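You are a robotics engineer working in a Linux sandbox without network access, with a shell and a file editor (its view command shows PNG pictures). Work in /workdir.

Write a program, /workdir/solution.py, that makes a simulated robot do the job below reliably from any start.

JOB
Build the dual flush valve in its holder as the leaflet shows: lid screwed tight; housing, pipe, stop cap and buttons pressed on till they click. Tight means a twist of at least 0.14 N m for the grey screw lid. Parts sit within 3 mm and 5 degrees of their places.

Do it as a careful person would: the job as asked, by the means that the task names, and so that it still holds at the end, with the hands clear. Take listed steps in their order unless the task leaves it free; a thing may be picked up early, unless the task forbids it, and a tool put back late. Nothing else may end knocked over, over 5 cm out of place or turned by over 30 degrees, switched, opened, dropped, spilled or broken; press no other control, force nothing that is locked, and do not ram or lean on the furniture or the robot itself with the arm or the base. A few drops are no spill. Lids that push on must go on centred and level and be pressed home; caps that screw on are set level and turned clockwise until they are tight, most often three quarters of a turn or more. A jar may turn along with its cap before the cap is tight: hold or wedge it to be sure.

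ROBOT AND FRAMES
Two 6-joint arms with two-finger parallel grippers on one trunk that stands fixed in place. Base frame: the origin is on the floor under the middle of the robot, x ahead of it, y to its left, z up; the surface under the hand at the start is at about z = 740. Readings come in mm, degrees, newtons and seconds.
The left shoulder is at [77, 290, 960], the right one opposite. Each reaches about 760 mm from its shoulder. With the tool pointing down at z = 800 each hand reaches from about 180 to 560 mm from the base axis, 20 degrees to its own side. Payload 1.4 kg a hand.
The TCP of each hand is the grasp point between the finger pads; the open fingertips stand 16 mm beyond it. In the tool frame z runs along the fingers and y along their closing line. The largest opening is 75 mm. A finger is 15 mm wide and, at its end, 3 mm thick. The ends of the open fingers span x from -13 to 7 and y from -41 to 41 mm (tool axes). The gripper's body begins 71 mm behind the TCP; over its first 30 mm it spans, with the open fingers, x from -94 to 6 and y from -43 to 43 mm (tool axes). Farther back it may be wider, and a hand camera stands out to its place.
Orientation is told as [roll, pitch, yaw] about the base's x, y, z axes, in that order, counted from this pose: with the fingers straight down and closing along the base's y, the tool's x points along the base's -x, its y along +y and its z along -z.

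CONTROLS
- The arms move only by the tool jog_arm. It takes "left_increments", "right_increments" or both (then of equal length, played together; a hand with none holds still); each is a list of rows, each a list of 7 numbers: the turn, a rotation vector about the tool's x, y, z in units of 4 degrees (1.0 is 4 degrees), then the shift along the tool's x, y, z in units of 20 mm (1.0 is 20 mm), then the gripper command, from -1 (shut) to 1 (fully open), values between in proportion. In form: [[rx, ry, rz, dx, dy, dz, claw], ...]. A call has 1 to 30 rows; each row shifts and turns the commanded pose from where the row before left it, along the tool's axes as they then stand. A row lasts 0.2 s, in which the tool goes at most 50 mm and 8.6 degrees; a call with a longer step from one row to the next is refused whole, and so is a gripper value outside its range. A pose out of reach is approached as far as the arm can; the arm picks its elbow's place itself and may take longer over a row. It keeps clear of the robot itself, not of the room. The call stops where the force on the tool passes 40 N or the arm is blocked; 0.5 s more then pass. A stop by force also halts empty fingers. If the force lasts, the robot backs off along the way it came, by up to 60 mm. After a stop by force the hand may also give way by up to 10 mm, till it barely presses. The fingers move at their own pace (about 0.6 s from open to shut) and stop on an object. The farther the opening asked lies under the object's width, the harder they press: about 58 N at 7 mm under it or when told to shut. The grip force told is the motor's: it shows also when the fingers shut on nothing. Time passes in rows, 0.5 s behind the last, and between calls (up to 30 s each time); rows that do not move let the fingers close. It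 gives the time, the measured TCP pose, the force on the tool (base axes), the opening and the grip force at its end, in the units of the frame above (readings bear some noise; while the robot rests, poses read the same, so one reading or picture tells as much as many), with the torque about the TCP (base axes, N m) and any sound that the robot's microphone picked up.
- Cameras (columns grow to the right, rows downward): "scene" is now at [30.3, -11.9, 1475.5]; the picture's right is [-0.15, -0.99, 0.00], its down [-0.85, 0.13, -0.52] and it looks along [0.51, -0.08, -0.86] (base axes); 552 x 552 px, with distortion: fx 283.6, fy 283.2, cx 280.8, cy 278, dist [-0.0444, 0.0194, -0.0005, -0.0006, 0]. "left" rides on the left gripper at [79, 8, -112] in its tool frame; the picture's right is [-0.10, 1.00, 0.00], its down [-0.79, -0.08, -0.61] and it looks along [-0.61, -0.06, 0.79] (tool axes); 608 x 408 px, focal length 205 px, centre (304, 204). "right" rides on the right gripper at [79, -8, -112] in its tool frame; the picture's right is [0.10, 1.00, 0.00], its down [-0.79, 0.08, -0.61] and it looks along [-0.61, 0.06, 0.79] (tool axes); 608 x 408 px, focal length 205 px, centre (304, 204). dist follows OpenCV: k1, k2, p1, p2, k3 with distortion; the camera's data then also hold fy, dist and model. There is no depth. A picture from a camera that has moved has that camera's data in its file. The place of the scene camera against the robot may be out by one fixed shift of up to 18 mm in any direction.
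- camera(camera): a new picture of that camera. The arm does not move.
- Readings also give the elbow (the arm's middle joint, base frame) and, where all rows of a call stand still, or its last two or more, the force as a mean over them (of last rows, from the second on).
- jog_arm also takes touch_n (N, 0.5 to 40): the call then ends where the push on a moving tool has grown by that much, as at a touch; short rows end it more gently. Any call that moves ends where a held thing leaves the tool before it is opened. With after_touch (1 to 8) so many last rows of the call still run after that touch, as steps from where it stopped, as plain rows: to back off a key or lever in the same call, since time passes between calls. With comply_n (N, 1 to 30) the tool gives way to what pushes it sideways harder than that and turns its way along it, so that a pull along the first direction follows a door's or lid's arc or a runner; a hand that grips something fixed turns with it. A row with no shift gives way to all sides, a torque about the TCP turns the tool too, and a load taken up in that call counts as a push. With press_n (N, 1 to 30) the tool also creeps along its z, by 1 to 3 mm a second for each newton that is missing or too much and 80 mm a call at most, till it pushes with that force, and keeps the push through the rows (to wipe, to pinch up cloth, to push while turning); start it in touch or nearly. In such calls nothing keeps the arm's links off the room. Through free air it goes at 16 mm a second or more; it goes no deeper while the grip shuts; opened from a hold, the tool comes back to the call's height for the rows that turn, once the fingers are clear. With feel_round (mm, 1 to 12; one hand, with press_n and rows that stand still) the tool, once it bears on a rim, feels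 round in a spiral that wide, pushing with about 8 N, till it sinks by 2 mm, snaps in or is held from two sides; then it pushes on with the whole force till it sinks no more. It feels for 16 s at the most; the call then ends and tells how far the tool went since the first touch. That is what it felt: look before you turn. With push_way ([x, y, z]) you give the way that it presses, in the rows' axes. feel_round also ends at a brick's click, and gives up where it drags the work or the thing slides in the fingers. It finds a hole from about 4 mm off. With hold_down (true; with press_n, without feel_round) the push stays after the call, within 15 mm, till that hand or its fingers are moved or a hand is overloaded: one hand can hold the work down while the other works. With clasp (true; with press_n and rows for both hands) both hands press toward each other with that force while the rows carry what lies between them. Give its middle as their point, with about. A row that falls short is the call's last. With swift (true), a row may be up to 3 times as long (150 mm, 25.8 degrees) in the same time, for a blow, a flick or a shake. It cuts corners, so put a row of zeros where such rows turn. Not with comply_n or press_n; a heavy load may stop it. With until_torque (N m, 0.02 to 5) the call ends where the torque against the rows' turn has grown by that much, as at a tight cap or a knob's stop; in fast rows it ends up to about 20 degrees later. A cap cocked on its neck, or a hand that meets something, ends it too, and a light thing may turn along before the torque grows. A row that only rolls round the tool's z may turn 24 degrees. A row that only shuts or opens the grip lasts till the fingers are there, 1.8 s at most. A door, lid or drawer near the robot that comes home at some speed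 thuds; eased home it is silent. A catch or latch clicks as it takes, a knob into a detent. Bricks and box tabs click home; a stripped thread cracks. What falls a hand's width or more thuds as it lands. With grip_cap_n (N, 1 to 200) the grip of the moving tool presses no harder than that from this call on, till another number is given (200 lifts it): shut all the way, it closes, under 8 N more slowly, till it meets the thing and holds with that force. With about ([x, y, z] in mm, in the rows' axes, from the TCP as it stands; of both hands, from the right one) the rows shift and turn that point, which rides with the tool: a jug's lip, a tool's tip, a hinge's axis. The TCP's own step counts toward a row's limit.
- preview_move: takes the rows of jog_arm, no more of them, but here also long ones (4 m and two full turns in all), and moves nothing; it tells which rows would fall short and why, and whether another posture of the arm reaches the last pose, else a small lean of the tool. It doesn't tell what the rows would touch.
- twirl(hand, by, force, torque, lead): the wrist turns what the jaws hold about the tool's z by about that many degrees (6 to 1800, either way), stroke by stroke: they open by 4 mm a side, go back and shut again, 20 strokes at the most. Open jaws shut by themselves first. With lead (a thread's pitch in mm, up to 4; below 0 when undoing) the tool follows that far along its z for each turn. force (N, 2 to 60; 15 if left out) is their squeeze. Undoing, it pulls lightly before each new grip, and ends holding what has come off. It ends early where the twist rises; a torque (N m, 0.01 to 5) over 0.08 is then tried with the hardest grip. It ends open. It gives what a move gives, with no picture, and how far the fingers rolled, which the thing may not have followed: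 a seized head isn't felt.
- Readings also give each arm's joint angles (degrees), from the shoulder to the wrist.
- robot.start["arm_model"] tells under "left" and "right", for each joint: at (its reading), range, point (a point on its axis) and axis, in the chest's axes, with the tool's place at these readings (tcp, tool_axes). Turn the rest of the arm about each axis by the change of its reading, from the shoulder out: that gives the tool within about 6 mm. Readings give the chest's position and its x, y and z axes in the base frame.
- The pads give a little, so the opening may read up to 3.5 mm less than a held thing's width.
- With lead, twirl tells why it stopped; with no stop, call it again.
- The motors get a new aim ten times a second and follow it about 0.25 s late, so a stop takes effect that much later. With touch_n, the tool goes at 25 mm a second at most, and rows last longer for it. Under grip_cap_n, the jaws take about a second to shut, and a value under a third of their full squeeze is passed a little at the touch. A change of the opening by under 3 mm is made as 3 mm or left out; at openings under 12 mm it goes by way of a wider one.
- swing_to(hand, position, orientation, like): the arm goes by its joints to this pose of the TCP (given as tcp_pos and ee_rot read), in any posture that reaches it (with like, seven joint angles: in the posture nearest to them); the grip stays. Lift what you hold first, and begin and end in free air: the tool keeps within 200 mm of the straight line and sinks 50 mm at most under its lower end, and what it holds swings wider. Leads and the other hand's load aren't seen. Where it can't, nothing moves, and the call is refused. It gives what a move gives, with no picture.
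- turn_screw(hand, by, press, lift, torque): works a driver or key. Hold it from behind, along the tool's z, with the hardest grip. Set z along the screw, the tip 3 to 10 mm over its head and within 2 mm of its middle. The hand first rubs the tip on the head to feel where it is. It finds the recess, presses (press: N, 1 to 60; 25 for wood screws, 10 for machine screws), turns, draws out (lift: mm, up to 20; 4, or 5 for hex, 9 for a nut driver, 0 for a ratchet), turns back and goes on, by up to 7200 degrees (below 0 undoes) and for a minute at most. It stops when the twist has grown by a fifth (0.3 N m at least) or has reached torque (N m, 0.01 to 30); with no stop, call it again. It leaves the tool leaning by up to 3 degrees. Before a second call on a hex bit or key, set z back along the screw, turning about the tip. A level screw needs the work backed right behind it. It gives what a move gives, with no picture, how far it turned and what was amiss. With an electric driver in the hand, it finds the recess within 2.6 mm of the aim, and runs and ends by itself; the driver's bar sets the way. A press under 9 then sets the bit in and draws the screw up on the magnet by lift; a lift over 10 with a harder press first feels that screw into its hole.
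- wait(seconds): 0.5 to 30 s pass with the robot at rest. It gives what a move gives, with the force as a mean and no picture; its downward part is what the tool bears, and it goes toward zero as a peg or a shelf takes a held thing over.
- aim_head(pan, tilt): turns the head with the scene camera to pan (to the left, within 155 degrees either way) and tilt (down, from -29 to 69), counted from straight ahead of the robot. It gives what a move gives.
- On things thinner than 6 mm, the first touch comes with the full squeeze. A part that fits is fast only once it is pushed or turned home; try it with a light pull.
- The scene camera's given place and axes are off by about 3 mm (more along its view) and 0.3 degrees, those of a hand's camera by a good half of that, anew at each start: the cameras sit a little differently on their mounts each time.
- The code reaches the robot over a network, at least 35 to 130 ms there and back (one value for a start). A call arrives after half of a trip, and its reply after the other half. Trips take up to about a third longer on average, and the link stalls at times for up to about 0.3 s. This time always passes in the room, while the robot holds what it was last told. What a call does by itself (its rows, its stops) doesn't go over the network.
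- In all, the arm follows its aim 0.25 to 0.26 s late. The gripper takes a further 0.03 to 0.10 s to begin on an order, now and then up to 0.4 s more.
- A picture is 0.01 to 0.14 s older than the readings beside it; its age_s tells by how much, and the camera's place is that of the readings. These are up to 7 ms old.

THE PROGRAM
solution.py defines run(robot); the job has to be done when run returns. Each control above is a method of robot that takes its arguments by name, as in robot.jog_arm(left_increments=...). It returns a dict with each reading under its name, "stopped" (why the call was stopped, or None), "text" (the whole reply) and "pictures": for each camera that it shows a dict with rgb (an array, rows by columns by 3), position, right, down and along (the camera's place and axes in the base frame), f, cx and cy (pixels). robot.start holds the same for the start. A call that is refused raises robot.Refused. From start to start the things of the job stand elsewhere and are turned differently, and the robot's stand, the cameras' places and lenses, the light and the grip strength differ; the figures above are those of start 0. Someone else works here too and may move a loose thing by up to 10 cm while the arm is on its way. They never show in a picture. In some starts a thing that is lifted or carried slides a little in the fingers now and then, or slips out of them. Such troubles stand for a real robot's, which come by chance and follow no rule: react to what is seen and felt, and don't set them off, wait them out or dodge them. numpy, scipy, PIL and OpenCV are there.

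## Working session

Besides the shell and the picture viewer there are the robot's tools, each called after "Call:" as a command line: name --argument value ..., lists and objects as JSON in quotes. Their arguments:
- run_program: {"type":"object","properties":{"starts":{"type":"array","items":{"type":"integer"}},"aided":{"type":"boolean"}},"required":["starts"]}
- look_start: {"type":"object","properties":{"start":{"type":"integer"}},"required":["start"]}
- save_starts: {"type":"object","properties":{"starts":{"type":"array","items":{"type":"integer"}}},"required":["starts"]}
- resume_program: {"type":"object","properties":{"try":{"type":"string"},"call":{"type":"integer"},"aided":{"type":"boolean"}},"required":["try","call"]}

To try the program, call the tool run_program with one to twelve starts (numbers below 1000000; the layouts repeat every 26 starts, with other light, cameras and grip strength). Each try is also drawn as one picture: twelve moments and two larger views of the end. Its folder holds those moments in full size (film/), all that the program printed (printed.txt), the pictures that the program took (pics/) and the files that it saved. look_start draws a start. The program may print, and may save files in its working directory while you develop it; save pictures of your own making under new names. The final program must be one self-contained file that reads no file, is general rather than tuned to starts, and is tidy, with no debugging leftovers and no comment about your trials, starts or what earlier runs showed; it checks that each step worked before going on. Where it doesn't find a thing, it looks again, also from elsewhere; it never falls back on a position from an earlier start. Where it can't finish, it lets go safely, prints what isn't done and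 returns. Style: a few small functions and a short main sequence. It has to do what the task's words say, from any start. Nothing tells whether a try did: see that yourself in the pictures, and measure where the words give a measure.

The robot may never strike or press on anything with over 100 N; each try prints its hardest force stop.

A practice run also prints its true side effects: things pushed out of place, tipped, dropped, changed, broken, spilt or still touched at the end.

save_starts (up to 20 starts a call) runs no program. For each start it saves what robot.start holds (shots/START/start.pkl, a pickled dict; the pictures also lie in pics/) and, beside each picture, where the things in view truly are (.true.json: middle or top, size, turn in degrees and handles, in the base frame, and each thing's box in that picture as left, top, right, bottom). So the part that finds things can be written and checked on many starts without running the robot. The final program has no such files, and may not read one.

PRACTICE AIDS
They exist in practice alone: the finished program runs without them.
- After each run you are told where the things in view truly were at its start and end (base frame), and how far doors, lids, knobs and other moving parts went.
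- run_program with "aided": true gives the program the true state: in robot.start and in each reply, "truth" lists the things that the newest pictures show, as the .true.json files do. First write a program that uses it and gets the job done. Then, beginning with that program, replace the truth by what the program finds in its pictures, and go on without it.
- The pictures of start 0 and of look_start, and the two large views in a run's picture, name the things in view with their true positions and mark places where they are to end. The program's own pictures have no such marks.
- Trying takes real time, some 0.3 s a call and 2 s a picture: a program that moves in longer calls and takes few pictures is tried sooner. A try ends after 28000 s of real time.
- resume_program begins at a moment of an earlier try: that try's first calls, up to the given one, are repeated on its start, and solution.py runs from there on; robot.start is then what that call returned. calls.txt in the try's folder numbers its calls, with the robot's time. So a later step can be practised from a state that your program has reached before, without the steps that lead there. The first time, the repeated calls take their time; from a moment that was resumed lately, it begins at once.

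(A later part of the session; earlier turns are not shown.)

View /workdir/v/a.png

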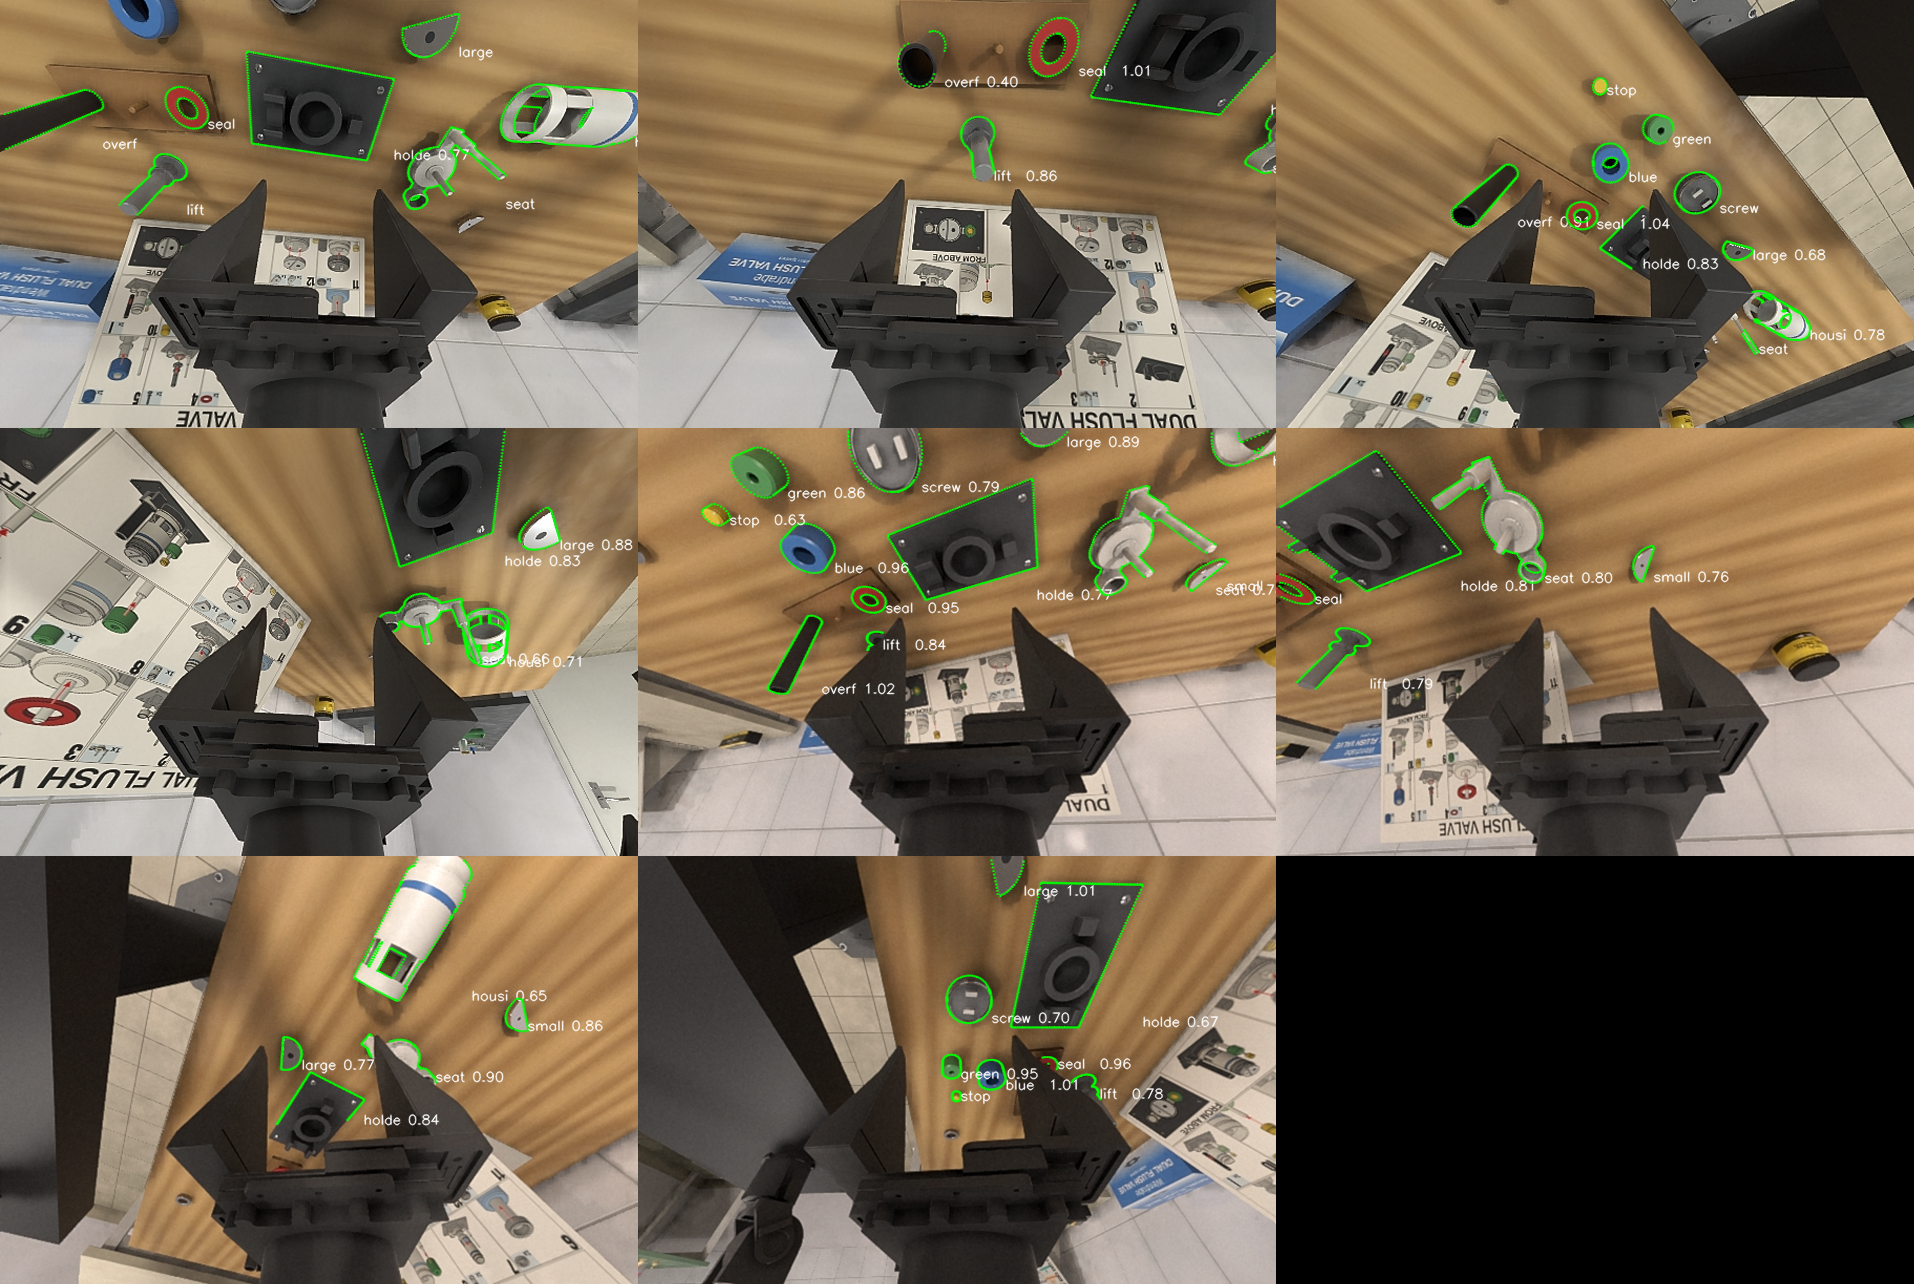

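```bash
cd /workdir && ls . src dev runs v && wc -l src/*.py && cat build.py && cat src/a_geometry.py src/b_parts.py
```

```text
.:
build.py
dev
lay.py
mont.py
pics
runs
shots
solution.py
src
start0
v
valve.py

dev:
b1.pkl
b2.pkl
b2.py
ba.py
base.py
bundle.py
cams.pkl
cams2.pkl
crops.py
dims.py
e2.py
e3.py
e4.py
e5.py
e6.py
fake.py
geo.py
k2.py
kfit.py
kin.py
leaf.py
log.py
plot.py
replay.py

runs:
002_start1
004_start9
005_start9
006_start0
007_start0
008_start0
009_start26
009_start41
010_start26
010_start41

src:
a_geometry.py
b_parts.py
c_kinematics.py
d_filter.py
e_arm.py
f_vision.py
g_world.py
h_paths.py

v:
a.png
b.png
c.png
leaflet.png
m0.png
m1.png
m2.png
  256 src/a_geometry.py
   66 src/b_parts.py
   77 src/c_kinematics.py
  109 src/d_filter.py
  136 src/e_arm.py
  188 src/f_vision.py
  122 src/g_world.py
  113 src/h_paths.py
 1067 total
import glob,sys
def source(): return '\n\n'.join(open(f).read() for f in sorted(glob.glob('/workdir/src/*.py')))
if __name__=='__main__':
    s=source(); open('/workdir/valve.py','w').write(s)
    open('/workdir/solution.py','w').write(s+''.join('\n\n'+open(f).read() for f in sys.argv[1:]))
"""Builds the dual flush valve in its holder, step by step as on the leaflet.

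Units are mm, degrees and newtons; a pose is a 4x4 matrix. Models of the parts are fitted to the edges in the
hand cameras' pictures, and one Kalman filter keeps the parts' poses together with the arms' calibration.
"""
from dataclasses import dataclass
from functools import cached_property, lru_cache

import cv2
import numpy as np
from scipy.linalg import block_diag
from scipy.spatial import cKDTree
from scipy.spatial.transform import Rotation

TABLE = 740.0
UP = np.array([0.0, 0.0, 1.0])
RAD = np.pi / 180


class Trouble(Exception):
    """A step did not work as it should."""


# ---------------------------------------------------------------- poses

def length(v):
    return np.linalg.norm(v, axis=-1)


def unit(v):
    return v / np.maximum(length(v)[..., None], 1e-9)


def stack(*columns):
    return np.stack(np.broadcast_arrays(*columns), -1).astype(float)


def skew(v):
    return np.cross(np.eye(3), np.asarray(v, float)[..., None, :])


def pose(turn=(0, 0, 0), shift=(0, 0, 0)):
    """Pose, or array of poses, from a rotation vector and a shift."""
    turn = np.radians(turn)
    angle, K = length(turn)[..., None, None], skew(unit(turn))
    T = np.zeros(np.broadcast_shapes(turn.shape, np.shape(shift))[:-1] + (4, 4))
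    T[..., :3, :3] = np.eye(3) + np.sin(angle) * K + (1 - np.cos(angle)) * K @ K
    T[..., :3, 3], T[..., 3, 3] = shift, 1
    return T


def at(x=0.0, y=0.0, z=0.0, yaw=0.0):
    return pose(stack(0, 0, yaw), stack(x, y, z))


def pitched(angle):
    return pose(stack(0, angle, 0))


def inv(T):
    return np.linalg.inv(T)


def apply(T, points):
    shift = T[..., :3, 3] if points.ndim == 1 else T[..., None, :3, 3]
    return points @ T[..., :3, :3].swapaxes(-1, -2) + shift


def twist(T):
    """Rotation vector and shift of a pose, as six numbers."""
    return np.concatenate([Rotation.from_matrix(T[..., :3, :3]).as_rotvec(degrees=True), T[..., :3, 3]], -1)


def nudged(T, step):
    return T @ pose(step[..., :3], step[..., 3:])


def adjoint(T):
    """Matrix that tells a small twist of a frame as the twist of the frame T that is fixed to it."""
    R = T[:3, :3].T
    return np.block([[R, np.zeros((3, 3))], [-RAD * R @ skew(T[:3, 3]), R]])


def between(a, b, step):
    """Poses on the straight way from a to b, about `step` mm or a third as many degrees apart."""
    move = twist(inv(a) @ b)
    count = int(max(length(move[3:]), 3 * length(move[:3])) / step) + 1
    return nudged(a, np.arange(1, count + 1)[:, None] / count * move)


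def heading(v):
    return np.degrees(np.arctan2(v[..., 1], v[..., 0]))


def angle_between(a, b):
    return np.degrees(np.arccos(np.clip((unit(a) * unit(b)).sum(-1), -1, 1)))


def wrapped(angle, period=360):
    return (angle + period / 2) % period - period / 2


# ---------------------------------------------------------------- solids

def spaced(span, step=2.5):
    count = max(2, int(span / step + 0.6))
    return (np.arange(count)[:, None] + 0.5) / count


def edge_rows(points, along, face_a, face_b, bevel):
    """Edge samples as rows of point, tangent, the two faces' normals and the edge's radius."""
    return np.c_[np.hstack(np.broadcast_arrays(points, along, face_a, face_b)), np.full(len(points), bevel)]


def slab(z, dz, z0, z1):
    a, b = (z0 - z) / (dz + 1e-12), (z1 - z) / (dz + 1e-12)
    return np.maximum(np.minimum(a, b), 0), np.minimum(np.maximum(a, b), 1)


class Round:
    """Upright cylinder, with a bore if `hole` is given."""

    def __init__(self, radius, z0, z1, hole=0.0, x=0.0, y=0.0, bevel=0.4):
        self.radius, self.z0, self.z1, self.hole, self.bevel = radius, z0, z1, hole, bevel
        self.centre = np.array([x, y, 0.0])

    def edges(self):
        rows = []
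        for radius, side, bevel in ((self.radius, 1, self.bevel), (self.hole, -1, 0.4)):
            if radius > 0:
                a = 2 * np.pi * spaced(max(2 * np.pi * radius, 35))
                out = np.c_[np.cos(a), np.sin(a), 0 * a]
                for z, up in ((self.z0, -1), (self.z1, 1)):
                    core = self.centre + out * (radius - side * bevel) + UP * (z - up * bevel)
                    rows.append(edge_rows(core, np.cross(UP, out), side * out, up * UP, bevel))
        return np.vstack(rows)

    def limbs(self, eye):
        """The two lines where the wall turns away from the eye."""
        d = eye - self.centre
        middle, half = np.arctan2(d[1], d[0]), np.arccos(min(1, self.radius / max(length(d[:2]), 1e-6)))
        height = self.z1 - self.z0 - 2 * self.bevel
        if height < 3 or half == 0:
            return np.zeros((0, 13))
        line = self.centre + UP * (self.z0 + self.bevel + height * spaced(height))
        outs = [np.array([np.cos(a), np.sin(a), 0]) for a in (middle - half, middle + half)]
        return np.vstack([edge_rows(line + out * self.radius, UP, out + unit(d), out - unit(d), 0) for out in outs])

    def hides(self, p, d, slack):
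        """Which segments from p to p + d pass through the solid, shrunk by slack."""
        p = p - self.centre
        lo, hi = slab(p[:, 2], d[:, 2], self.z0 + slack, self.z1 - slack)
        a, b = (d[:, :2] ** 2).sum(1) + 1e-9, (p[:, :2] * d[:, :2]).sum(1)
        miss = (p[:, :2] ** 2).sum(1) - b * b / a
        half = np.sqrt(np.maximum((self.radius - slack) ** 2 - miss, 0) / a)
        lo, hi = np.maximum(lo, -b / a - half), np.minimum(hi, -b / a + half)
        if not self.hole:
            return lo < hi
        half = np.sqrt(np.maximum((self.hole + slack) ** 2 - miss, 0) / a)
        return (lo < hi) & ((lo < -b / a - half) | (hi > -b / a + half))

    def sideways(self, p):
        r = length((p - self.centre)[..., :2])
        return np.maximum(r - self.radius, self.hole - r if self.hole else -1e3)


class Prism:
    """Upright prism over a convex outline that is listed anticlockwise."""

    def __init__(self, outline, z0, z1, bevel=0.4):
        self.corners = np.c_[np.array(outline, float), np.zeros(len(outline))]
        self.sides = np.roll(self.corners, -1, 0) - self.corners
        self.normals = unit(np.cross(self.sides, UP))
        self.offsets = (self.normals * self.corners).sum(1)
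        self.z0, self.z1, self.bevel = z0, z1, bevel

    def edges(self):
        rows, b = [], self.bevel
        for corner, side, out, before in zip(self.corners, self.sides, self.normals, np.roll(self.normals, 1, 0)):
            line = corner + side * spaced(length(side)) - b * out
            rows += [edge_rows(line + UP * (z - up * b), unit(side), out, up * UP, b)
                     for z, up in ((self.z0, -1), (self.z1, 1))]
            if out @ before < 0.8:
                z = self.z0 + (self.z1 - self.z0) * spaced(self.z1 - self.z0)
                rows.append(edge_rows(corner - b * (out + before) / (1 + out @ before) + UP * z, UP, out, before, b))
        return np.vstack(rows)

    def limbs(self, eye):
        return np.zeros((0, 13))

    def hides(self, p, d, slack):
        lo, hi = slab(p[:, 2], d[:, 2], self.z0 + slack, self.z1 - slack)
        rate = d @ self.normals.T + 1e-12
        cut = (self.offsets - slack - p @ self.normals.T) / rate
        return np.maximum(lo, np.where(rate < 0, cut, 0).max(1)) < np.minimum(hi, np.where(rate > 0, cut, 1).min(1))

    def sideways(self, p):
        return (p @ self.normals.T - self.offsets).max(-1)


def box(x0, x1, y0, y1, z0, z1, bevel=0.4, yaw=0):
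    corners = np.array([(x0, y0, 0), (x1, y0, 0), (x1, y1, 0), (x0, y1, 0)], float)
    return Prism(apply(at(yaw=yaw), corners)[:, :2], z0, z1, bevel)


def segment(radius, chord, z0, z1):
    """The piece of a disc that lies beyond x = chord."""
    a = np.arccos(chord / radius) * np.linspace(-1, 1, 14)
    return Prism(radius * np.c_[np.cos(a), np.sin(a)], z0, z1)


class Shape:
    """A union of solids."""

    def __init__(self, *solids):
        self.solids = solids
        self.rows = np.vstack([s.edges() for s in solids])
        self.low, self.high = self.rows[:, :3].min(0) - 1, self.rows[:, :3].max(0) + 1
        self.middle = (self.low + self.high) / 2
        self.reach = length(self.rows[:, :3] - self.middle).max() + 1

    def distance(self, p):
        return np.min([np.maximum(s.sideways(p), np.maximum(s.z0 - p[..., 2], p[..., 2] - s.z1))
                       for s in self.solids], axis=0)

    @cached_property
    def cloud(self):
        """Points just under the surface, about 4 mm apart, in random order."""
        count = int(np.prod(self.high - self.low).clip(4e4, 3e5))
        points = np.random.default_rng(0).uniform(self.low, self.high, (count, 3))
        points = points[np.abs(self.distance(points) + 0.4) < 0.4]
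        return points[np.sort(np.unique((points // 4).astype(int), axis=0, return_index=True)[1])]

    def hides(self, p, eye, slack=0.3):
        """Which points the shape hides from the eye."""
        d = eye - p
        t = np.clip(((self.middle - p) * d).sum(1) / (d * d).sum(1), 0, 1)
        near = np.flatnonzero(length(p + t[:, None] * d - self.middle) < self.reach - min(slack, 0))
        hidden = np.zeros(len(p), bool)
        for solid in self.solids if len(near) else ():
            hidden[near] |= solid.hides(p[near], d[near], slack)
        return hidden

    def outline(self, eye):
        """Edge points seen from the eye, their normals across the line of sight, and which lie on the silhouette."""
        rows = np.vstack([self.rows] + [s.limbs(eye) for s in self.solids])
        p, along, a, b, bevel = rows[:, :3], rows[:, 3:6], rows[:, 6:9], rows[:, 9:12], rows[:, 12:]
        sight = unit(eye - p)
        facing = ((a * sight).sum(1) > 0).astype(int) + ((b * sight).sum(1) > 0)
        across = np.cross(along, sight)
        normal = unit(across) * np.sign((across * (a + b)).sum(1, keepdims=True) + 1e-9)
        p = p + bevel * np.where(facing[:, None] == 1, normal, unit(a + b))
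        seen = (facing > 0) & (length(across) > 0.25)
        seen[seen] = ~self.hides((p + 0.6 * bevel * unit(a + b))[seen], eye)
        p, normal = p[seen], normal[seen]
        return p, normal, ~self.hides(2 * p - eye + 0.9 * normal, eye, 0)
# ---------------------------------------------------------------- the valve

@dataclass
class Grip:
    """Fingers close across the line through (x, 0, z), with the pads' middle there."""
    z: float
    width: float
    x: float = 0.0
    yaws: tuple = None
    cost: float = 0.0


@dataclass(eq=False)
class Part:
    name: str
    colour: str
    shape: Shape
    symmetry: int = 0         # smallest turn after which it looks the same; 0 for a round part
    base: 'Part' = None       # what it is mounted on
    place: np.ndarray = None  # its pose on that base
    entry: float = 0.0        # height over its place at which it begins to fit
    snug: float = 0.0         # height over its place at which it meets its last tight fit
    clicks: bool = False
    grips: tuple = ()
    squeeze: float = 30.0


HOLDER = Part('holder', 'black', Shape(
    box(-80, 80, -50, 50, 0, 4.8, 1), Round(30.1, 4.8, 24.8, 20.3, bevel=0.8), box(-54.2, -39.9, -8, 8, 4.8, 25, 0.8),
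    box(36.6, 56, -22.5, -14.6, 4.8, 35.6, 1), box(36.6, 56, 14.6, 22.5, 4.8, 35.6, 1),
    box(36.6, 56, -14.6, 14.6, 4.8, 24.8, 0.8),
    *[Round(3.9, 4.8, 6.2, x=x, y=y) for x in (-68, 68) for y in (-38, 38)]), 360)
SEAT = Part('valve seat', 'white', Shape(
    Round(19.9, 0, 17.1), Round(30.1, 17.1, 22), Round(26.1, 22, 29, bevel=1), Round(11.2, 29, 32, bevel=1),
    Round(4.1, 32, 77, bevel=1.5), box(-55, -28, -8, 8, 17.5, 22), Round(6.1, 22, 57, x=-48),
    Round(3, 57, 115.6, x=-48, bevel=1.5), Round(14, 17.1, 36.4, 11.5, x=47), box(28, 35.5, -11, 11, 17.5, 22)),
    360, HOLDER, at(z=8), 17, 17, grips=(Grip(58, 8),))
WASHER = Part('seal washer', 'red', Shape(Round(22, 0, 4, 11.4, bevel=0.7)),
              0, SEAT, at(z=29), 48, 3, grips=(Grip(6, 44),), squeeze=8)
TUBE = Part('lift tube', 'grey', Shape(Round(21.3, 0, 2.8), Round(9.9, 2.8, 96, bevel=2), Round(14.5, 23.5, 28.3)),
            0, SEAT, at(z=33), 44, 44, grips=(Grip(75, 20), Grip(50, 20, cost=1)))
BLUE = Part('blue float', 'blue', Shape(Round(21.9, 0, 29.2, 10.4, bevel=1.8)),
            0, TUBE, at(z=28), 68, 68, grips=(Grip(19, 44),))
RING = Part('ring weight', 'chrome', Shape(Round(17.1, 0, 8.9, 10.7, bevel=0.7)),
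            0, TUBE, at(z=58), 38, 38, grips=(Grip(9, 34),))
HOUSING = Part('housing', 'white', Shape(
    Round(28.6, 0, 16.2, 26.8), Round(28.6, 44, 83.7, 26.8, bevel=0.01), Round(28.59, 83.7, 89.7, 26.8, bevel=0),
    Round(28.6, 89.7, 100, 26.8, bevel=0.01), Round(24.9, 100, 113.7, 23.4),
    *[box(26.4, 28.2, -5.9, 5.9, 16.2, 44, 0.1, yaw) for yaw in (45, 135, 225, 315)]),
    90, SEAT, at(z=22), 107, 7, True, (Grip(82, 57), Grip(60, 57, cost=1)), 60)
GREEN = Part('green float', 'green', Shape(Round(14.8, 0, 27.2, 3.2, bevel=1.6)),
             0, SEAT, at(x=-48, z=57), 59, 59, grips=(Grip(20, 30),))
CAP = Part('stop cap', 'yellow', Shape(Round(8, 0, 13, bevel=1.5)),
           0, SEAT, at(x=-48, z=107), 9, 9, True, (Grip(10, 16),), 60)
PIPE = Part('overflow pipe', 'black', Shape(Round(10.7, 0, 119.7, 8.7, bevel=0.7)),
            0, SEAT, at(x=47, z=20), 16.5, 16.5, True, (Grip(108, 21),), 60)
LID = Part('screw lid', 'grey', Shape(
    Round(28.8, 0, 14.6), Round(28.1, 14.6, 17.9, 24.8), *[box(x - 3, x + 3, -6.8, 6.8, 14.6, 22.5) for x in (-8.9, 14.2)]),
    360, HOUSING, at(z=102), 12, 12, grips=(Grip(11, 57.5),))
SMALL = Part('small button', 'chrome', Shape(
    segment(23.9, 6.4, 7.7, 15.5), Round(1.9, 15, 15.55, x=14, bevel=0)),
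    360, LID, at(z=14.6), 8, 8, True, (Grip(13, 17.5, 15.2, (90, 270)),), 60)
LARGE = Part('large button', 'chrome', Shape(
    segment(24, -3.1, 7.8, 15.6), Round(4.2, 15, 15.65, x=8.7, bevel=0)),
    360, LID, at(z=14.6, yaw=180), 8, 8, True, (Grip(13, 48, 0, (0, 180)), Grip(13, 27, 10.5, (90, 270))), 60)
STEPS = [SEAT, WASHER, TUBE, BLUE, RING, HOUSING, GREEN, CAP, PIPE, LID, SMALL, LARGE]
```

```bash
cd /workdir && cat src/c_kinematics.py src/d_filter.py
```

```text
# ---------------------------------------------------------------- arm and gripper

JOINT_AXES = np.eye(3)[[2, 1, 1, 1, 0, 2]]
LINKS = [np.eye(4), at(x=20), at(z=264) @ pitched(-90), at(245, 0, 60) @ pitched(-90), at(z=-74), np.eye(4)]
WRIST_TO_TOOL = at(-44, 0, -166.3) @ pitched(180)
LOWEST = np.array([-125, -86, 19, -87, -87, -117])
HIGHEST = np.array([125, 116, 160, 87, 87, 117])
STIFFNESS = np.array([80, 80, 80, 10, 10, 10]) * 1000 * RAD  # N mm for each degree
WIDEST = 75.0

# The gripper in slices along the tool's z: its least x, its greatest x and a finger's thickness.
SLICES, BACKS, FRONTS, THICKNESS = np.array([
    (-240, -80, -10, 0), (-86, -76, -12, 0), (-85, -92, 2, 0), (-72, -95, 7, 24), (-50, -96, 7, 23), (-42, -70, 7, 18),
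    (-30, -51, 7, 13), (-10, -30, 6.5, 6.5), (0, -20, 6, 4.5), (16, -6, 4.5, 2.5)]).T
CAMERA_BODY = np.array([86.0, 0.0, -121.0])


def joint_frames(q):
    """Poses of the six joints and of the tool, from the foot of the arm."""
    frames, T = [], np.eye(4)
    for i, link in enumerate(LINKS):
        T = T @ link @ pose(q[..., i, None] * JOINT_AXES[i])
        frames.append(T)
    return frames + [T @ WRIST_TO_TOOL]


def forward(q):
    return joint_frames(q)[-1]


def jacobian(q):
    """Twist of the tool, in its own axes, for a degree of each joint."""
    *frames, tool = joint_frames(q)
    return np.column_stack([adjoint(inv(T) @ tool)[:, :3] @ axis for T, axis in zip(frames, JOINT_AXES)])


def inverse(T):
    """Joint angles for tool poses. Beyond reach, the elbow's angle goes on falling by a degree for each mm."""
    wrist = T @ inv(WRIST_TO_TOOL)
    azimuth = heading(wrist[..., :3, 3])
    W = at(yaw=-azimuth) @ wrist
    pitch = np.arctan2(W[..., 0, 2], W[..., 2, 2])
    lean, roll = -np.arcsin(W[..., 1, 2].clip(-1, 1)), np.arctan2(W[..., 1, 0], W[..., 1, 1])
    r, z = W[..., 0, 3] - 20 + 74 * np.sin(pitch), W[..., 2, 3] + 74 * np.cos(pitch)
    span, upper, lower = np.hypot(r, z), 264, np.hypot(245, 60)
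    bend = np.arccos(((span ** 2 - upper ** 2 - lower ** 2) / (2 * upper * lower)).clip(-1, 1))
    shoulder = np.arctan2(r, z) - np.arctan2(lower * np.sin(bend), upper + lower * np.cos(bend))
    elbow = bend + np.arctan2(60, 245) - RAD * np.maximum(span - upper - lower, 0)
    return stack(azimuth, *np.degrees([shoulder, elbow, pitch + np.pi - shoulder - elbow, lean, roll]))


def leeway(q):
    """Degrees to the nearest joint limit."""
    return np.minimum(q - LOWEST, HIGHEST - q).min(-1)


def gripper_distance(p, gap):
    """Distance from the gripper, roughly, of points in the tool's frame."""
    x, y, z = p[..., 0], np.abs(p[..., 1]), p[..., 2]
    outer = np.where(z > -72, gap / 2 + np.interp(z, SLICES, THICKNESS), np.where(z > -86, 46, 34))
    across = np.maximum(y - outer, np.minimum(gap / 2 - y, z + 57))
    along = np.maximum(x - np.interp(z, SLICES, FRONTS), 0.7 * (np.interp(z, SLICES, BACKS) - x))
    return np.maximum(np.maximum(across, along), np.maximum(z - 16, -240 - z))


def hand_distance(p, gap, side):
    """The same for the gripper together with its camera and the camera's stalk."""
    p = p - [0, 8 * side, 0]
    stalk = np.maximum(np.hypot(p[..., 1], p[..., 2] + 116) - 8, np.abs(p[..., 0] - 35) - 50)
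    return np.minimum(gripper_distance(p + [0, 8 * side, 0], gap), np.minimum(stalk, length(p - CAMERA_BODY) - 19))


def hand_corners(gap):
    """The hand's outermost points."""
    y = gap / 2 + THICKNESS
    corners = [stack(x, side * y, SLICES) for x in (BACKS, FRONTS) for side in (-1, 1)]
    return np.vstack(corners + [CAMERA_BODY + [(x, y, z) for x, z in ((2.5, 16.5), (17, -2.5)) for y in (-20, 20)]])
# ---------------------------------------------------------------- estimation

class Frame:
    """A pose, and its twist for a change of the filter's state."""

    def __init__(self, T, J):
        self.T, self.J = T, J

    def __matmul__(self, other):
        return Frame(self.T @ other.T, adjoint(other.T) @ self.J + other.J)

    def inverse(self):
        return Frame(inv(self.T), -adjoint(inv(self.T)) @ self.J)


class Filter:
    """Kalman filter over the errors of its members' estimates."""

    def __init__(self):
        self.cov, self.members = np.zeros((0, 0)), []

    def join(self, member, sigmas):
        member.slots = slice(len(self.cov), len(self.cov) + len(sigmas))
        self.cov = block_diag(self.cov, np.diag(np.square(sigmas)))
        self.members.append(member)

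    def spread(self, frame):
        return frame.J @ self.cov @ frame.J.T

    def update(self, frame, info, pull, noise=0):
        """Takes in a measurement of the frame's twist: its information matrix, and that times the twist."""
        shared = self.cov @ frame.J.T
        gain = shared @ inv(np.eye(6) + info @ (frame.J @ shared + noise))
        self.cov = self.cov - gain @ info @ shared.T
        self.cov = (self.cov + self.cov.T) / 2
        for member in self.members:
            member.nudge(gain[member.slots] @ pull)

    def expect(self, frame, T, sigmas):
        """Takes in that the frame is known to lie at T."""
        info = np.diag(1 / np.square(sigmas))
        self.update(frame, info, info @ twist(inv(frame.T) @ T))

    def redefine(self, slots, J, noise):
        """Some slots become a linear function of the state, plus noise."""
        F = np.eye(len(self.cov))
        F[slots] = J
        self.cov = F @ self.cov @ F.T
        self.cov[slots, slots] += noise


class Link:
    """A pose that the filter estimates."""

    def __init__(self, kalman, T, sigmas):
        self.kalman, self.local = kalman, T
        kalman.join(self, sigmas)

    def nudge(self, step):
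        if self.local is not None:
            self.local = nudged(self.local, step)

    def own(self):
        return Frame(self.local, np.eye(len(self.kalman.cov))[self.slots])


class Body(Link):
    """What is believed about a part: where it is, and which arm holds it."""

    def __init__(self, kalman, part):
        super().__init__(kalman, None, np.zeros(6))
        self.part, self.shape = part, part.shape
        self.arm, self.mounted, self.score = None, False, 0.0

    @property
    def known(self):
        return self.local is not None

    @property
    def T(self):
        return self.arm.tool @ self.local if self.arm else self.local

    @property
    def centre(self):
        return apply(self.T, self.shape.middle)

    def frame(self):
        return self.arm.frame() @ self.own() if self.arm else self.own()

    def noise(self, T, sigmas):
        """Covariance of the twist at T, for errors in the outer frame's axes about the part's middle."""
        A = adjoint(at(*-apply(T, self.shape.middle)) @ T)
        return A @ np.diag(np.square(sigmas)) @ A.T

    def put(self, T, sigmas):
        self.local, self.arm = T, None
        self.kalman.redefine(self.slots, 0, self.noise(T, sigmas))

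    def loosen(self, sigmas):
        self.kalman.cov[self.slots, self.slots] += self.noise(self.local, sigmas)

    def hand_to(self, arm):
        """From now on the part moves with this arm, or with none."""
        frame = arm.frame().inverse() @ self.frame() if arm else self.frame()
        self.local, self.arm = frame.T, arm
        self.kalman.redefine(self.slots, frame.J, 0)

    def forget(self):
        self.local, self.arm, self.mounted, self.score = None, None, False, 0.0
```

```bash
cd /workdir && cat src/e_arm.py src/f_vision.py
```

```text
# ---------------------------------------------------------------- moving an arm

def camera_pose(shot):
    axes = np.column_stack([shot['right'], shot['down'], shot['along']])
    return pose(Rotation.from_matrix(axes).as_rotvec(degrees=True), shot['position'])


def joint_line(a, b, step):
    """Joint angles from a to b, with the tool going about `step` mm from one to the next."""
    tools = forward(np.linspace(a, b, 9))
    moves = twist(inv(tools[:-1]) @ tools[1:])
    count = int(8 * np.maximum(length(moves[:, 3:]), 5.5 * length(moves[:, :3])).max() / step) + 1
    return np.linspace(a, b, count + 1)[1:]


class Arm:
    """One arm: its calibration, and moves that make up for the friction in its soft joints."""

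    PLAY = 0.12  # how far a joint's true angle strays from the calibrated one

    def __init__(self, robot, kalman, name):
        self.robot, self.kalman, self.name = robot, kalman, name
        self.side = 1 if name == 'left' else -1
        self.read(robot.start)
        self.aim, self.seen_at = self.q, self.q
        self.opening, self.load = WIDEST, None
        self.way, self.sag = np.zeros(6), np.zeros(6)
        self.friction = np.array([0.38, 1.4, 0.55, 0.4, 0.3, 0.4])
        self.foot = Link(kalman, at(60, 300 * self.side, 960), [0.5] * 3 + [8] * 3)
        mount = inv(self.foot.local @ forward(self.q)) @ camera_pose(robot.start['pictures'][name])
        self.mount = Link(kalman, mount, [0.2] * 3 + [1.3] * 3)
        self.errors = np.zeros((5, 6))
        kalman.join(self, np.r_[[1, 1, 1, 3, 2, 2], np.repeat([1, 0.7, 0.15, self.PLAY], 6)])

    def read(self, reply):
        a = reply[self.name + '_joint angles']
        self.q = np.array([-self.side * a[0], a[1], a[3], a[4], self.side * (a[5] - 90), self.side * a[6]])
        self.gap = reply[self.name + '_finger_gap']

    def causes(self, q):
        """What each joint's error is proportional to: offset, gravity, gearing, backlash and chance."""
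        upper, lower, hand = (np.radians(np.cumsum(q[..., 1:4], -1) - [0, 104, 180])[..., i] for i in range(3))
        wrist = -0.12 * np.sin(hand)
        elbow = wrist + 0.25 * np.cos(lower)
        gravity = stack(0, elbow + 0.45 * np.sin(upper), elbow, wrist, 0, 0)
        return stack(1, gravity, np.radians(q - [0, 40, 70, 60, 0, 0]), self.way, 1)

    def error(self, q):
        return (self.causes(q) * self.errors.T).sum(-1)

    def nudge(self, step):
        self.errors = self.errors + step.reshape(5, 6)

    def tool_at(self, q):
        return self.foot.local @ forward(q + self.error(q))

    def joints_for(self, T):
        """What the joints read when the tool truly is at T."""
        q = inverse(inv(self.foot.local) @ T)
        return q - self.error(q - self.errors[0])

    @property
    def tool(self):
        return self.tool_at(self.q)

    def frame(self):
        q = self.q + self.error(self.q)
        J = np.zeros((6, len(self.kalman.cov)))
        J[:, self.slots] = np.hstack([jacobian(q) * cause for cause in self.causes(self.q).T])
        return self.foot.own() @ Frame(forward(q), J)

    def refresh(self):
        """The chance errors are drawn anew as far as the arm has moved."""
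        keep = np.exp(-np.abs(self.q - self.seen_at).max() / 3 - 0.05)
        slots = slice(self.slots.stop - 6, self.slots.stop)
        self.kalman.redefine(slots, keep * np.eye(len(self.kalman.cov))[slots],
                             (1 - keep ** 2) * self.PLAY ** 2 * np.eye(6))
        self.errors[-1] *= keep
        self.seen_at = self.q

    def send(self, aims, rest=0, **options):
        """Plays commanded joint angles, one for each row, and returns the text of the replies."""
        path = [self.aim]
        for aim in np.clip(aims, LOWEST - [0, 1, 4, 0.5, 0.5, 0.5], HIGHEST + 0.5):
            path += list(joint_line(path[-1], aim, 44))
        path, text = np.array(path + path[-1:] * rest), ''
        for first in range(0, len(path) - 1, 30):
            piece = path[first:first + 31]
            tools = forward(piece)
            rows = twist(inv(tools[:-1]) @ tools[1:]) / [4, 4, 4, 20, 20, 20]
            rows = np.c_[rows, np.full(len(rows), 2 * self.opening / WIDEST - 1)]
            reply = self.robot.jog_arm(**{self.name + '_increments': rows.tolist()}, **options)
            self.read(reply)
            self.aim, text = piece[-1], text + reply['text']
            if reply['stopped']:
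                self.resume()
                raise Trouble(reply['stopped'])
        return text

    def resume(self):
        """After a stop the commanded pose is unknown: sets it just over where the tool is."""
        T = at(60, 300 * self.side, 965) @ forward(self.q)
        angles = Rotation.from_matrix((T @ pitched(180))[:3, :3]).as_euler('xyz', degrees=True)
        self.aim = inverse(at(z=5) @ forward(self.q))
        self.read(self.robot.swing_to(hand=self.name, position=T[:3, 3].tolist(), orientation=angles.tolist()))

    def follow(self, path, rest=2, push=0, **options):
        """Takes the joints through the path, each led by its friction; `push` adds to the commanded angles."""
        start, before, last, aims = self.q, self.way, self.q, []
        for q in path:
            moves = np.abs(q - last) > [0.07, 0.1, 0.12, 0.15, 0.15, 0.3]
            self.way, last = np.where(moves, np.sign(q - last), self.way), np.where(moves, q, last)
            aims.append(q + self.sag + self.friction * self.way)
        text = self.send(np.array(aims) + push, rest, **options)
        self.last_move = (last != start, before * self.way < 0, np.abs(path[-1] - start).max() < 5, path[-1])
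        return text

    def glide(self, path, rest=2):
        """The same through free air, where what is left to go tells the joints' sag and friction."""
        self.follow(path, rest)
        moved, turned, short, goal = self.last_move
        miss = np.where(moved, goal - self.q, 0).clip(-1.5, 1.5)
        share = 0.5 * (turned & short)
        self.friction = (self.friction + share * miss * self.way).clip(0.15, 2.4)
        self.sag = (self.sag + (1 - share) * miss).clip(-2.5, 2.5)

    def line(self, T, step):
        return self.joints_for(between(self.tool, T, step))

    def settle(self, T, within=0.8, step=12):
        """Goes straight to T, and corrects until the readings agree."""
        for _ in range(5):
            miss = twist(inv(T) @ self.tool)
            if length(miss[3:]) < within and length(miss[:3]) < within:
                break
            self.glide(self.line(T, step))
# ---------------------------------------------------------------- pictures

# Colours as log(red / green), log(green / blue) and a small share of the log brightness against the table's.
COLOURS = {'wood': (0.21, 0.39, -0.02), 'black': (0.06, 0.04, -0.17), 'grey': (0.02, 0.02, -0.07),
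           'white': (0.01, 0.03, 0.02), 'red': (0.85, 0.12, 0), 'blue': (-0.32, -0.34, -0.04),
           'green': (-0.35, 0.45, -0.04), 'yellow': (0.13, 0.82, 0.02)}
SHADES = {'black': {'grey': 0.3}, 'grey': {'white': 0.7, 'black': 0.6}, 'white': {'grey': 0.7},
          'chrome': {'white': 1, 'grey': 1, 'black': 0.9}}
NORMAL_SAMPLES = np.random.default_rng(1).normal(size=(1500, 6)) * np.linspace(0, 1.5, 1500)[:, None] ** 0.5


def sample(image, uv):
    """Values of the image at pixel positions; zero outside it."""
    flat = uv.reshape(-1, 2).astype(np.float32)
    padded = np.resize(flat, (len(flat) // 256 + 1, 256, 2))
    values = cv2.remap(image, padded, None, cv2.INTER_LINEAR).reshape(-1, *image.shape[2:])
    return values[:len(flat)].reshape(uv.shape[:-1] + image.shape[2:])


def thinned(items, count):
    return items[::len(items) // count + 1]


@lru_cache(maxsize=None)
def gripper_depth(arm, gap, focal, width, height):
    """For each pixel of a hand camera, how far it sees before it meets its own gripper."""
    u, v = np.meshgrid(np.arange(1, width, 2) - width / 2, np.arange(1, height, 2) - height / 2)
    rays, depth = stack(u / focal, v / focal, 1), np.full(u.shape, 1e4, np.float32)
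    near = (np.abs(rays[..., 0]) < 1) & (rays[..., 1] > -0.3)
    steps = np.arange(60.0, 160, 2)
    inside = gripper_distance(apply(arm.mount.local, rays[near][:, None] * steps[:, None]), gap) < 1.5
    depth[near] = np.where(inside.any(1), steps[inside.argmax(1)], 1e4)
    return cv2.resize(depth, (width, height), interpolation=cv2.INTER_NEAREST)


@dataclass
class Edges:
    """Edge points of a model as a camera should see them."""
    points: np.ndarray   # in the part's frame
    pixels: np.ndarray
    normals: np.ndarray  # in the picture
    outer: np.ndarray    # which lie on the silhouette
    J: np.ndarray        # pixels along the normal for a twist of the part
    share: float         # how much of the silhouette is in view


@dataclass
class Fit:
    T: np.ndarray        # the part's pose in the camera's frame
    info: np.ndarray
    pull: np.ndarray
    score: float
    share: float


class Picture:
    """A hand camera's picture, to which models are fitted. Poses are in the camera's frame."""

    def __init__(self, shot, arm):
        self.focal, self.centre = shot['f'], np.array([shot['cx'], shot['cy']]) - 0.5
        self.rgb = cv2.GaussianBlur(shot['rgb'].astype(np.float32), (0, 0), 0.6)
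        self.depth = gripper_depth(arm, round(arm.gap), self.focal, *self.rgb.shape[1::-1]).copy()
        self.depth[:3] = self.depth[-3:] = self.depth[:, :3] = self.depth[:, -3:] = 0
        self.faint = (3 + 0.05 * self.rgb.mean(2, keepdims=True))
        self.dx, self.dy = (cv2.Scharr(self.rgb, -1, *order) / 32 / self.faint for order in ((1, 0), (0, 1)))
        self.classes, self.maps = self.classify(), {}

    def classify(self):
        """Each pixel's chance of being of each colour. The grey gripper serves as the white reference."""
        logs = np.log(self.rgb + 4)
        hue = -np.diff(logs, axis=2)
        hue -= np.median(hue[-78:-8, 250:360], axis=(0, 1))
        wood = length(hue - COLOURS['wood'][:2]) < 0.12
        light = np.median(logs[wood, 0]) if wood.sum() > 500 else np.log(170)
        values = np.dstack([hue, 0.15 * (logs.max(2) - light)])
        chances = {name: np.exp(-length(values - np.float32(c)) / 0.035) + 1e-30 for name, c in COLOURS.items()}
        total = sum(chances.values())
        return {name: (chance / total).astype(np.float32) for name, chance in chances.items()}

    def tint(self, colour, blur=0.7):
        if (colour, blur) not in self.maps:
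            shades = {**SHADES.get(colour, {}), colour: 1}
            chance = sum(share * self.classes[name] for name, share in shades.items() if name in self.classes)
            self.maps[colour, blur] = cv2.GaussianBlur(chance, (0, 0), blur)
        return self.maps[colour, blur]

    def directions(self, blur):
        """The edges' directions, as doubled angles so that dark-light and light-dark agree."""
        if blur not in self.maps:
            xx, yy, xy = (self.dx ** 2).sum(2), (self.dy ** 2).sum(2), (self.dx * self.dy).sum(2)
            field = np.dstack([xx - yy, 2 * xy]) / (xx + yy + 1.5)[..., None]
            self.maps[blur] = cv2.GaussianBlur(field, (0, 0), blur)
        return self.maps[blur]

    def project(self, points):
        return points[..., :2] / np.maximum(points[..., 2:], 1) * self.focal + self.centre

    def in_view(self, points, others=()):
        seen = (points[..., 2] > 30) & (points[..., 2] < sample(self.depth, self.project(points).round()))
        for shape, T in others:
            if seen.any() and length(np.cross(unit(points[seen]), apply(T, shape.middle))).min() < shape.reach:
                seen[seen] = ~shape.hides(apply(inv(T), points[seen]), inv(T)[:3, 3], -0.5)
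        return seen

    def edges(self, shape, T, others):
        p, normal, outer = shape.outline(inv(T)[:3, 3])
        points, N = apply(T, p), normal @ T[:3, :3].T
        pixels, seen = self.project(points), self.in_view(points, others)
        share = seen[outer].mean() if outer.any() else 0.0
        inner, rim = np.flatnonzero(seen & ~outer), np.flatnonzero(seen & outer)
        if len(inner) and len(rim):
            apart, nearest = cKDTree(pixels[rim]).query(pixels[inner])
            seen[inner[(apart < 3) & (np.abs((N[rim[nearest]] * N[inner]).sum(1)) > 0.7)]] = False
        p, N, normal = p[seen], N[seen], normal[seen]
        rate = normal * self.focal / (points[seen, 2] * length(N[:, :2]))[:, None]
        return Edges(p, pixels[seen], unit(N[:, :2]), outer[seen], np.c_[RAD * np.cross(p, rate), rate], share)

    def peaks(self, edges, span):
        """Offsets along each normal at which the picture has an edge, and how clear each is."""
        offsets = np.arange(-span, span + 0.1, 0.5)
        uv = edges.pixels[:, None] + offsets[:, None] * edges.normals[:, None]
        dx, dy, nx, ny = sample(self.dx, uv), sample(self.dy, uv), *edges.normals.T[..., None, None]
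        across, along = cv2.GaussianBlur(length(dx * nx + dy * ny), (3, 1), 0), length(dx * ny - dy * nx)
        left, middle, right = across[:, :-2], across[:, 1:-1], across[:, 2:]
        peak = (middle > left) & (middle >= right) & (middle > 2 * along[:, 1:-1])
        offsets = offsets[1:-1] + peak * 0.25 * (left - right) / np.minimum(left + right - 2 * middle, -1e-6)
        return offsets, peak * middle ** 2 / (middle ** 2 + 1)

    def coloured(self, part, T):
        """Points of the part that should show its colour. Chrome mirrors the table except on top."""
        cloud = part.shape.cloud
        if part.colour == 'chrome':
            cloud = cloud[cloud[:, 2] > cloud[:, 2].max() - 1.5]
        return cloud[:120]

    def search(self, part, T, cov, edges, others):
        """The best of many poses drawn about T, in ever closer rounds."""
        keep = thinned(np.flatnonzero(edges.outer), 110), thinned(np.flatnonzero(~edges.outer), 50)
        keep = np.concatenate(keep)
        points, normals = edges.points[keep], edges.normals[keep]
        doubled = np.c_[normals[:, 0] ** 2 - normals[:, 1] ** 2, 2 * normals.prod(1)] / len(keep)
        inside = self.coloured(part, T)
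        inside = inside[self.in_view(apply(T, inside), others)][:40]
        draws = NORMAL_SAMPLES @ np.linalg.cholesky(cov).T * [1, 1, part.symmetry > 0, 1, 1, 1]
        spread, best, size = np.sqrt(((edges.J @ cov) * edges.J).sum(1).mean()), np.zeros(6), 1.0
        while spread * size > 1.2:
            blur = float(np.clip(np.round(spread * size / 3), 1, 6))
            steps = best + size * draws
            poses = nudged(T, steps)
            score = (sample(self.directions(blur), self.project(apply(poses, points))) * doubled).sum((1, 2))
            score *= 1 + 0.5 * blur
            if len(inside):
                score += sample(self.tint(part.colour, blur), self.project(apply(poses, inside))).mean(1)
            best = steps[np.argmax(score - 0.004 * ((steps @ inv(cov)) * steps).sum(1))]
            size /= 2.5
        return best

    def fit(self, part, guess, cov, others):
        """Fits the model to the picture's edges, from a guess with this covariance. None if too little shows."""
        cov = cov + np.diag([0, 0, 400 * (part.symmetry == 0), 0, 0, 0])
        T, prior = guess, inv(cov)
        for span, sigma in ((0, 0), (4, 1.6), (3, 0.9), (2.5, 0.6)):
            edges = self.edges(part.shape, T, others)
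            if edges.share < 0.2 or edges.outer.sum() < 6:
                return None
            if not span:
                T = nudged(T, self.search(part, T, cov, edges, others))
                continue
            offsets, clear = self.peaks(edges, span)
            J, step = np.c_[edges.J, edges.outer], np.zeros(7)
            trust = np.where(edges.outer, 1, 0.5) * min(0.3, 50 / len(J)) / sigma ** 2
            off = np.r_[twist(inv(guess) @ T), 0]
            stiff = block_diag(prior, 1 / 0.2 ** 2)
            for _ in range(5):
                near = clear * np.exp(-0.5 * ((offsets - (J @ step)[:, None]) / sigma) ** 2)
                found = near.sum(1) / (near.sum(1) + 0.25)
                miss = (near * offsets).sum(1) / (near.sum(1) + 1e-9)
                info, pull = (J.T * found * trust) @ J, J.T @ (found * trust * miss)
                step = np.linalg.solve(info + stiff, pull - stiff @ off)
            T = nudged(T, step[:6])
        spill = info[:6, 6] / (info[6, 6] + stiff[6, 6])
        info, pull = info[:6, :6] - np.outer(spill, info[6, :6]), pull[:6] - spill * pull[6]
        inside = apply(T, self.coloured(part, T))
        inside = inside[self.in_view(inside, others)]
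        colour = sample(self.tint(part.colour), self.project(inside)).mean() if len(inside) else 0.5
        support = np.average(found, weights=np.where(edges.outer, 1, 0.4)) / 0.75
        self.detail = (support, colour, edges.share)
        return Fit(T, info, pull + info @ off[:6], support * min(1, colour / 0.7), edges.share)
```

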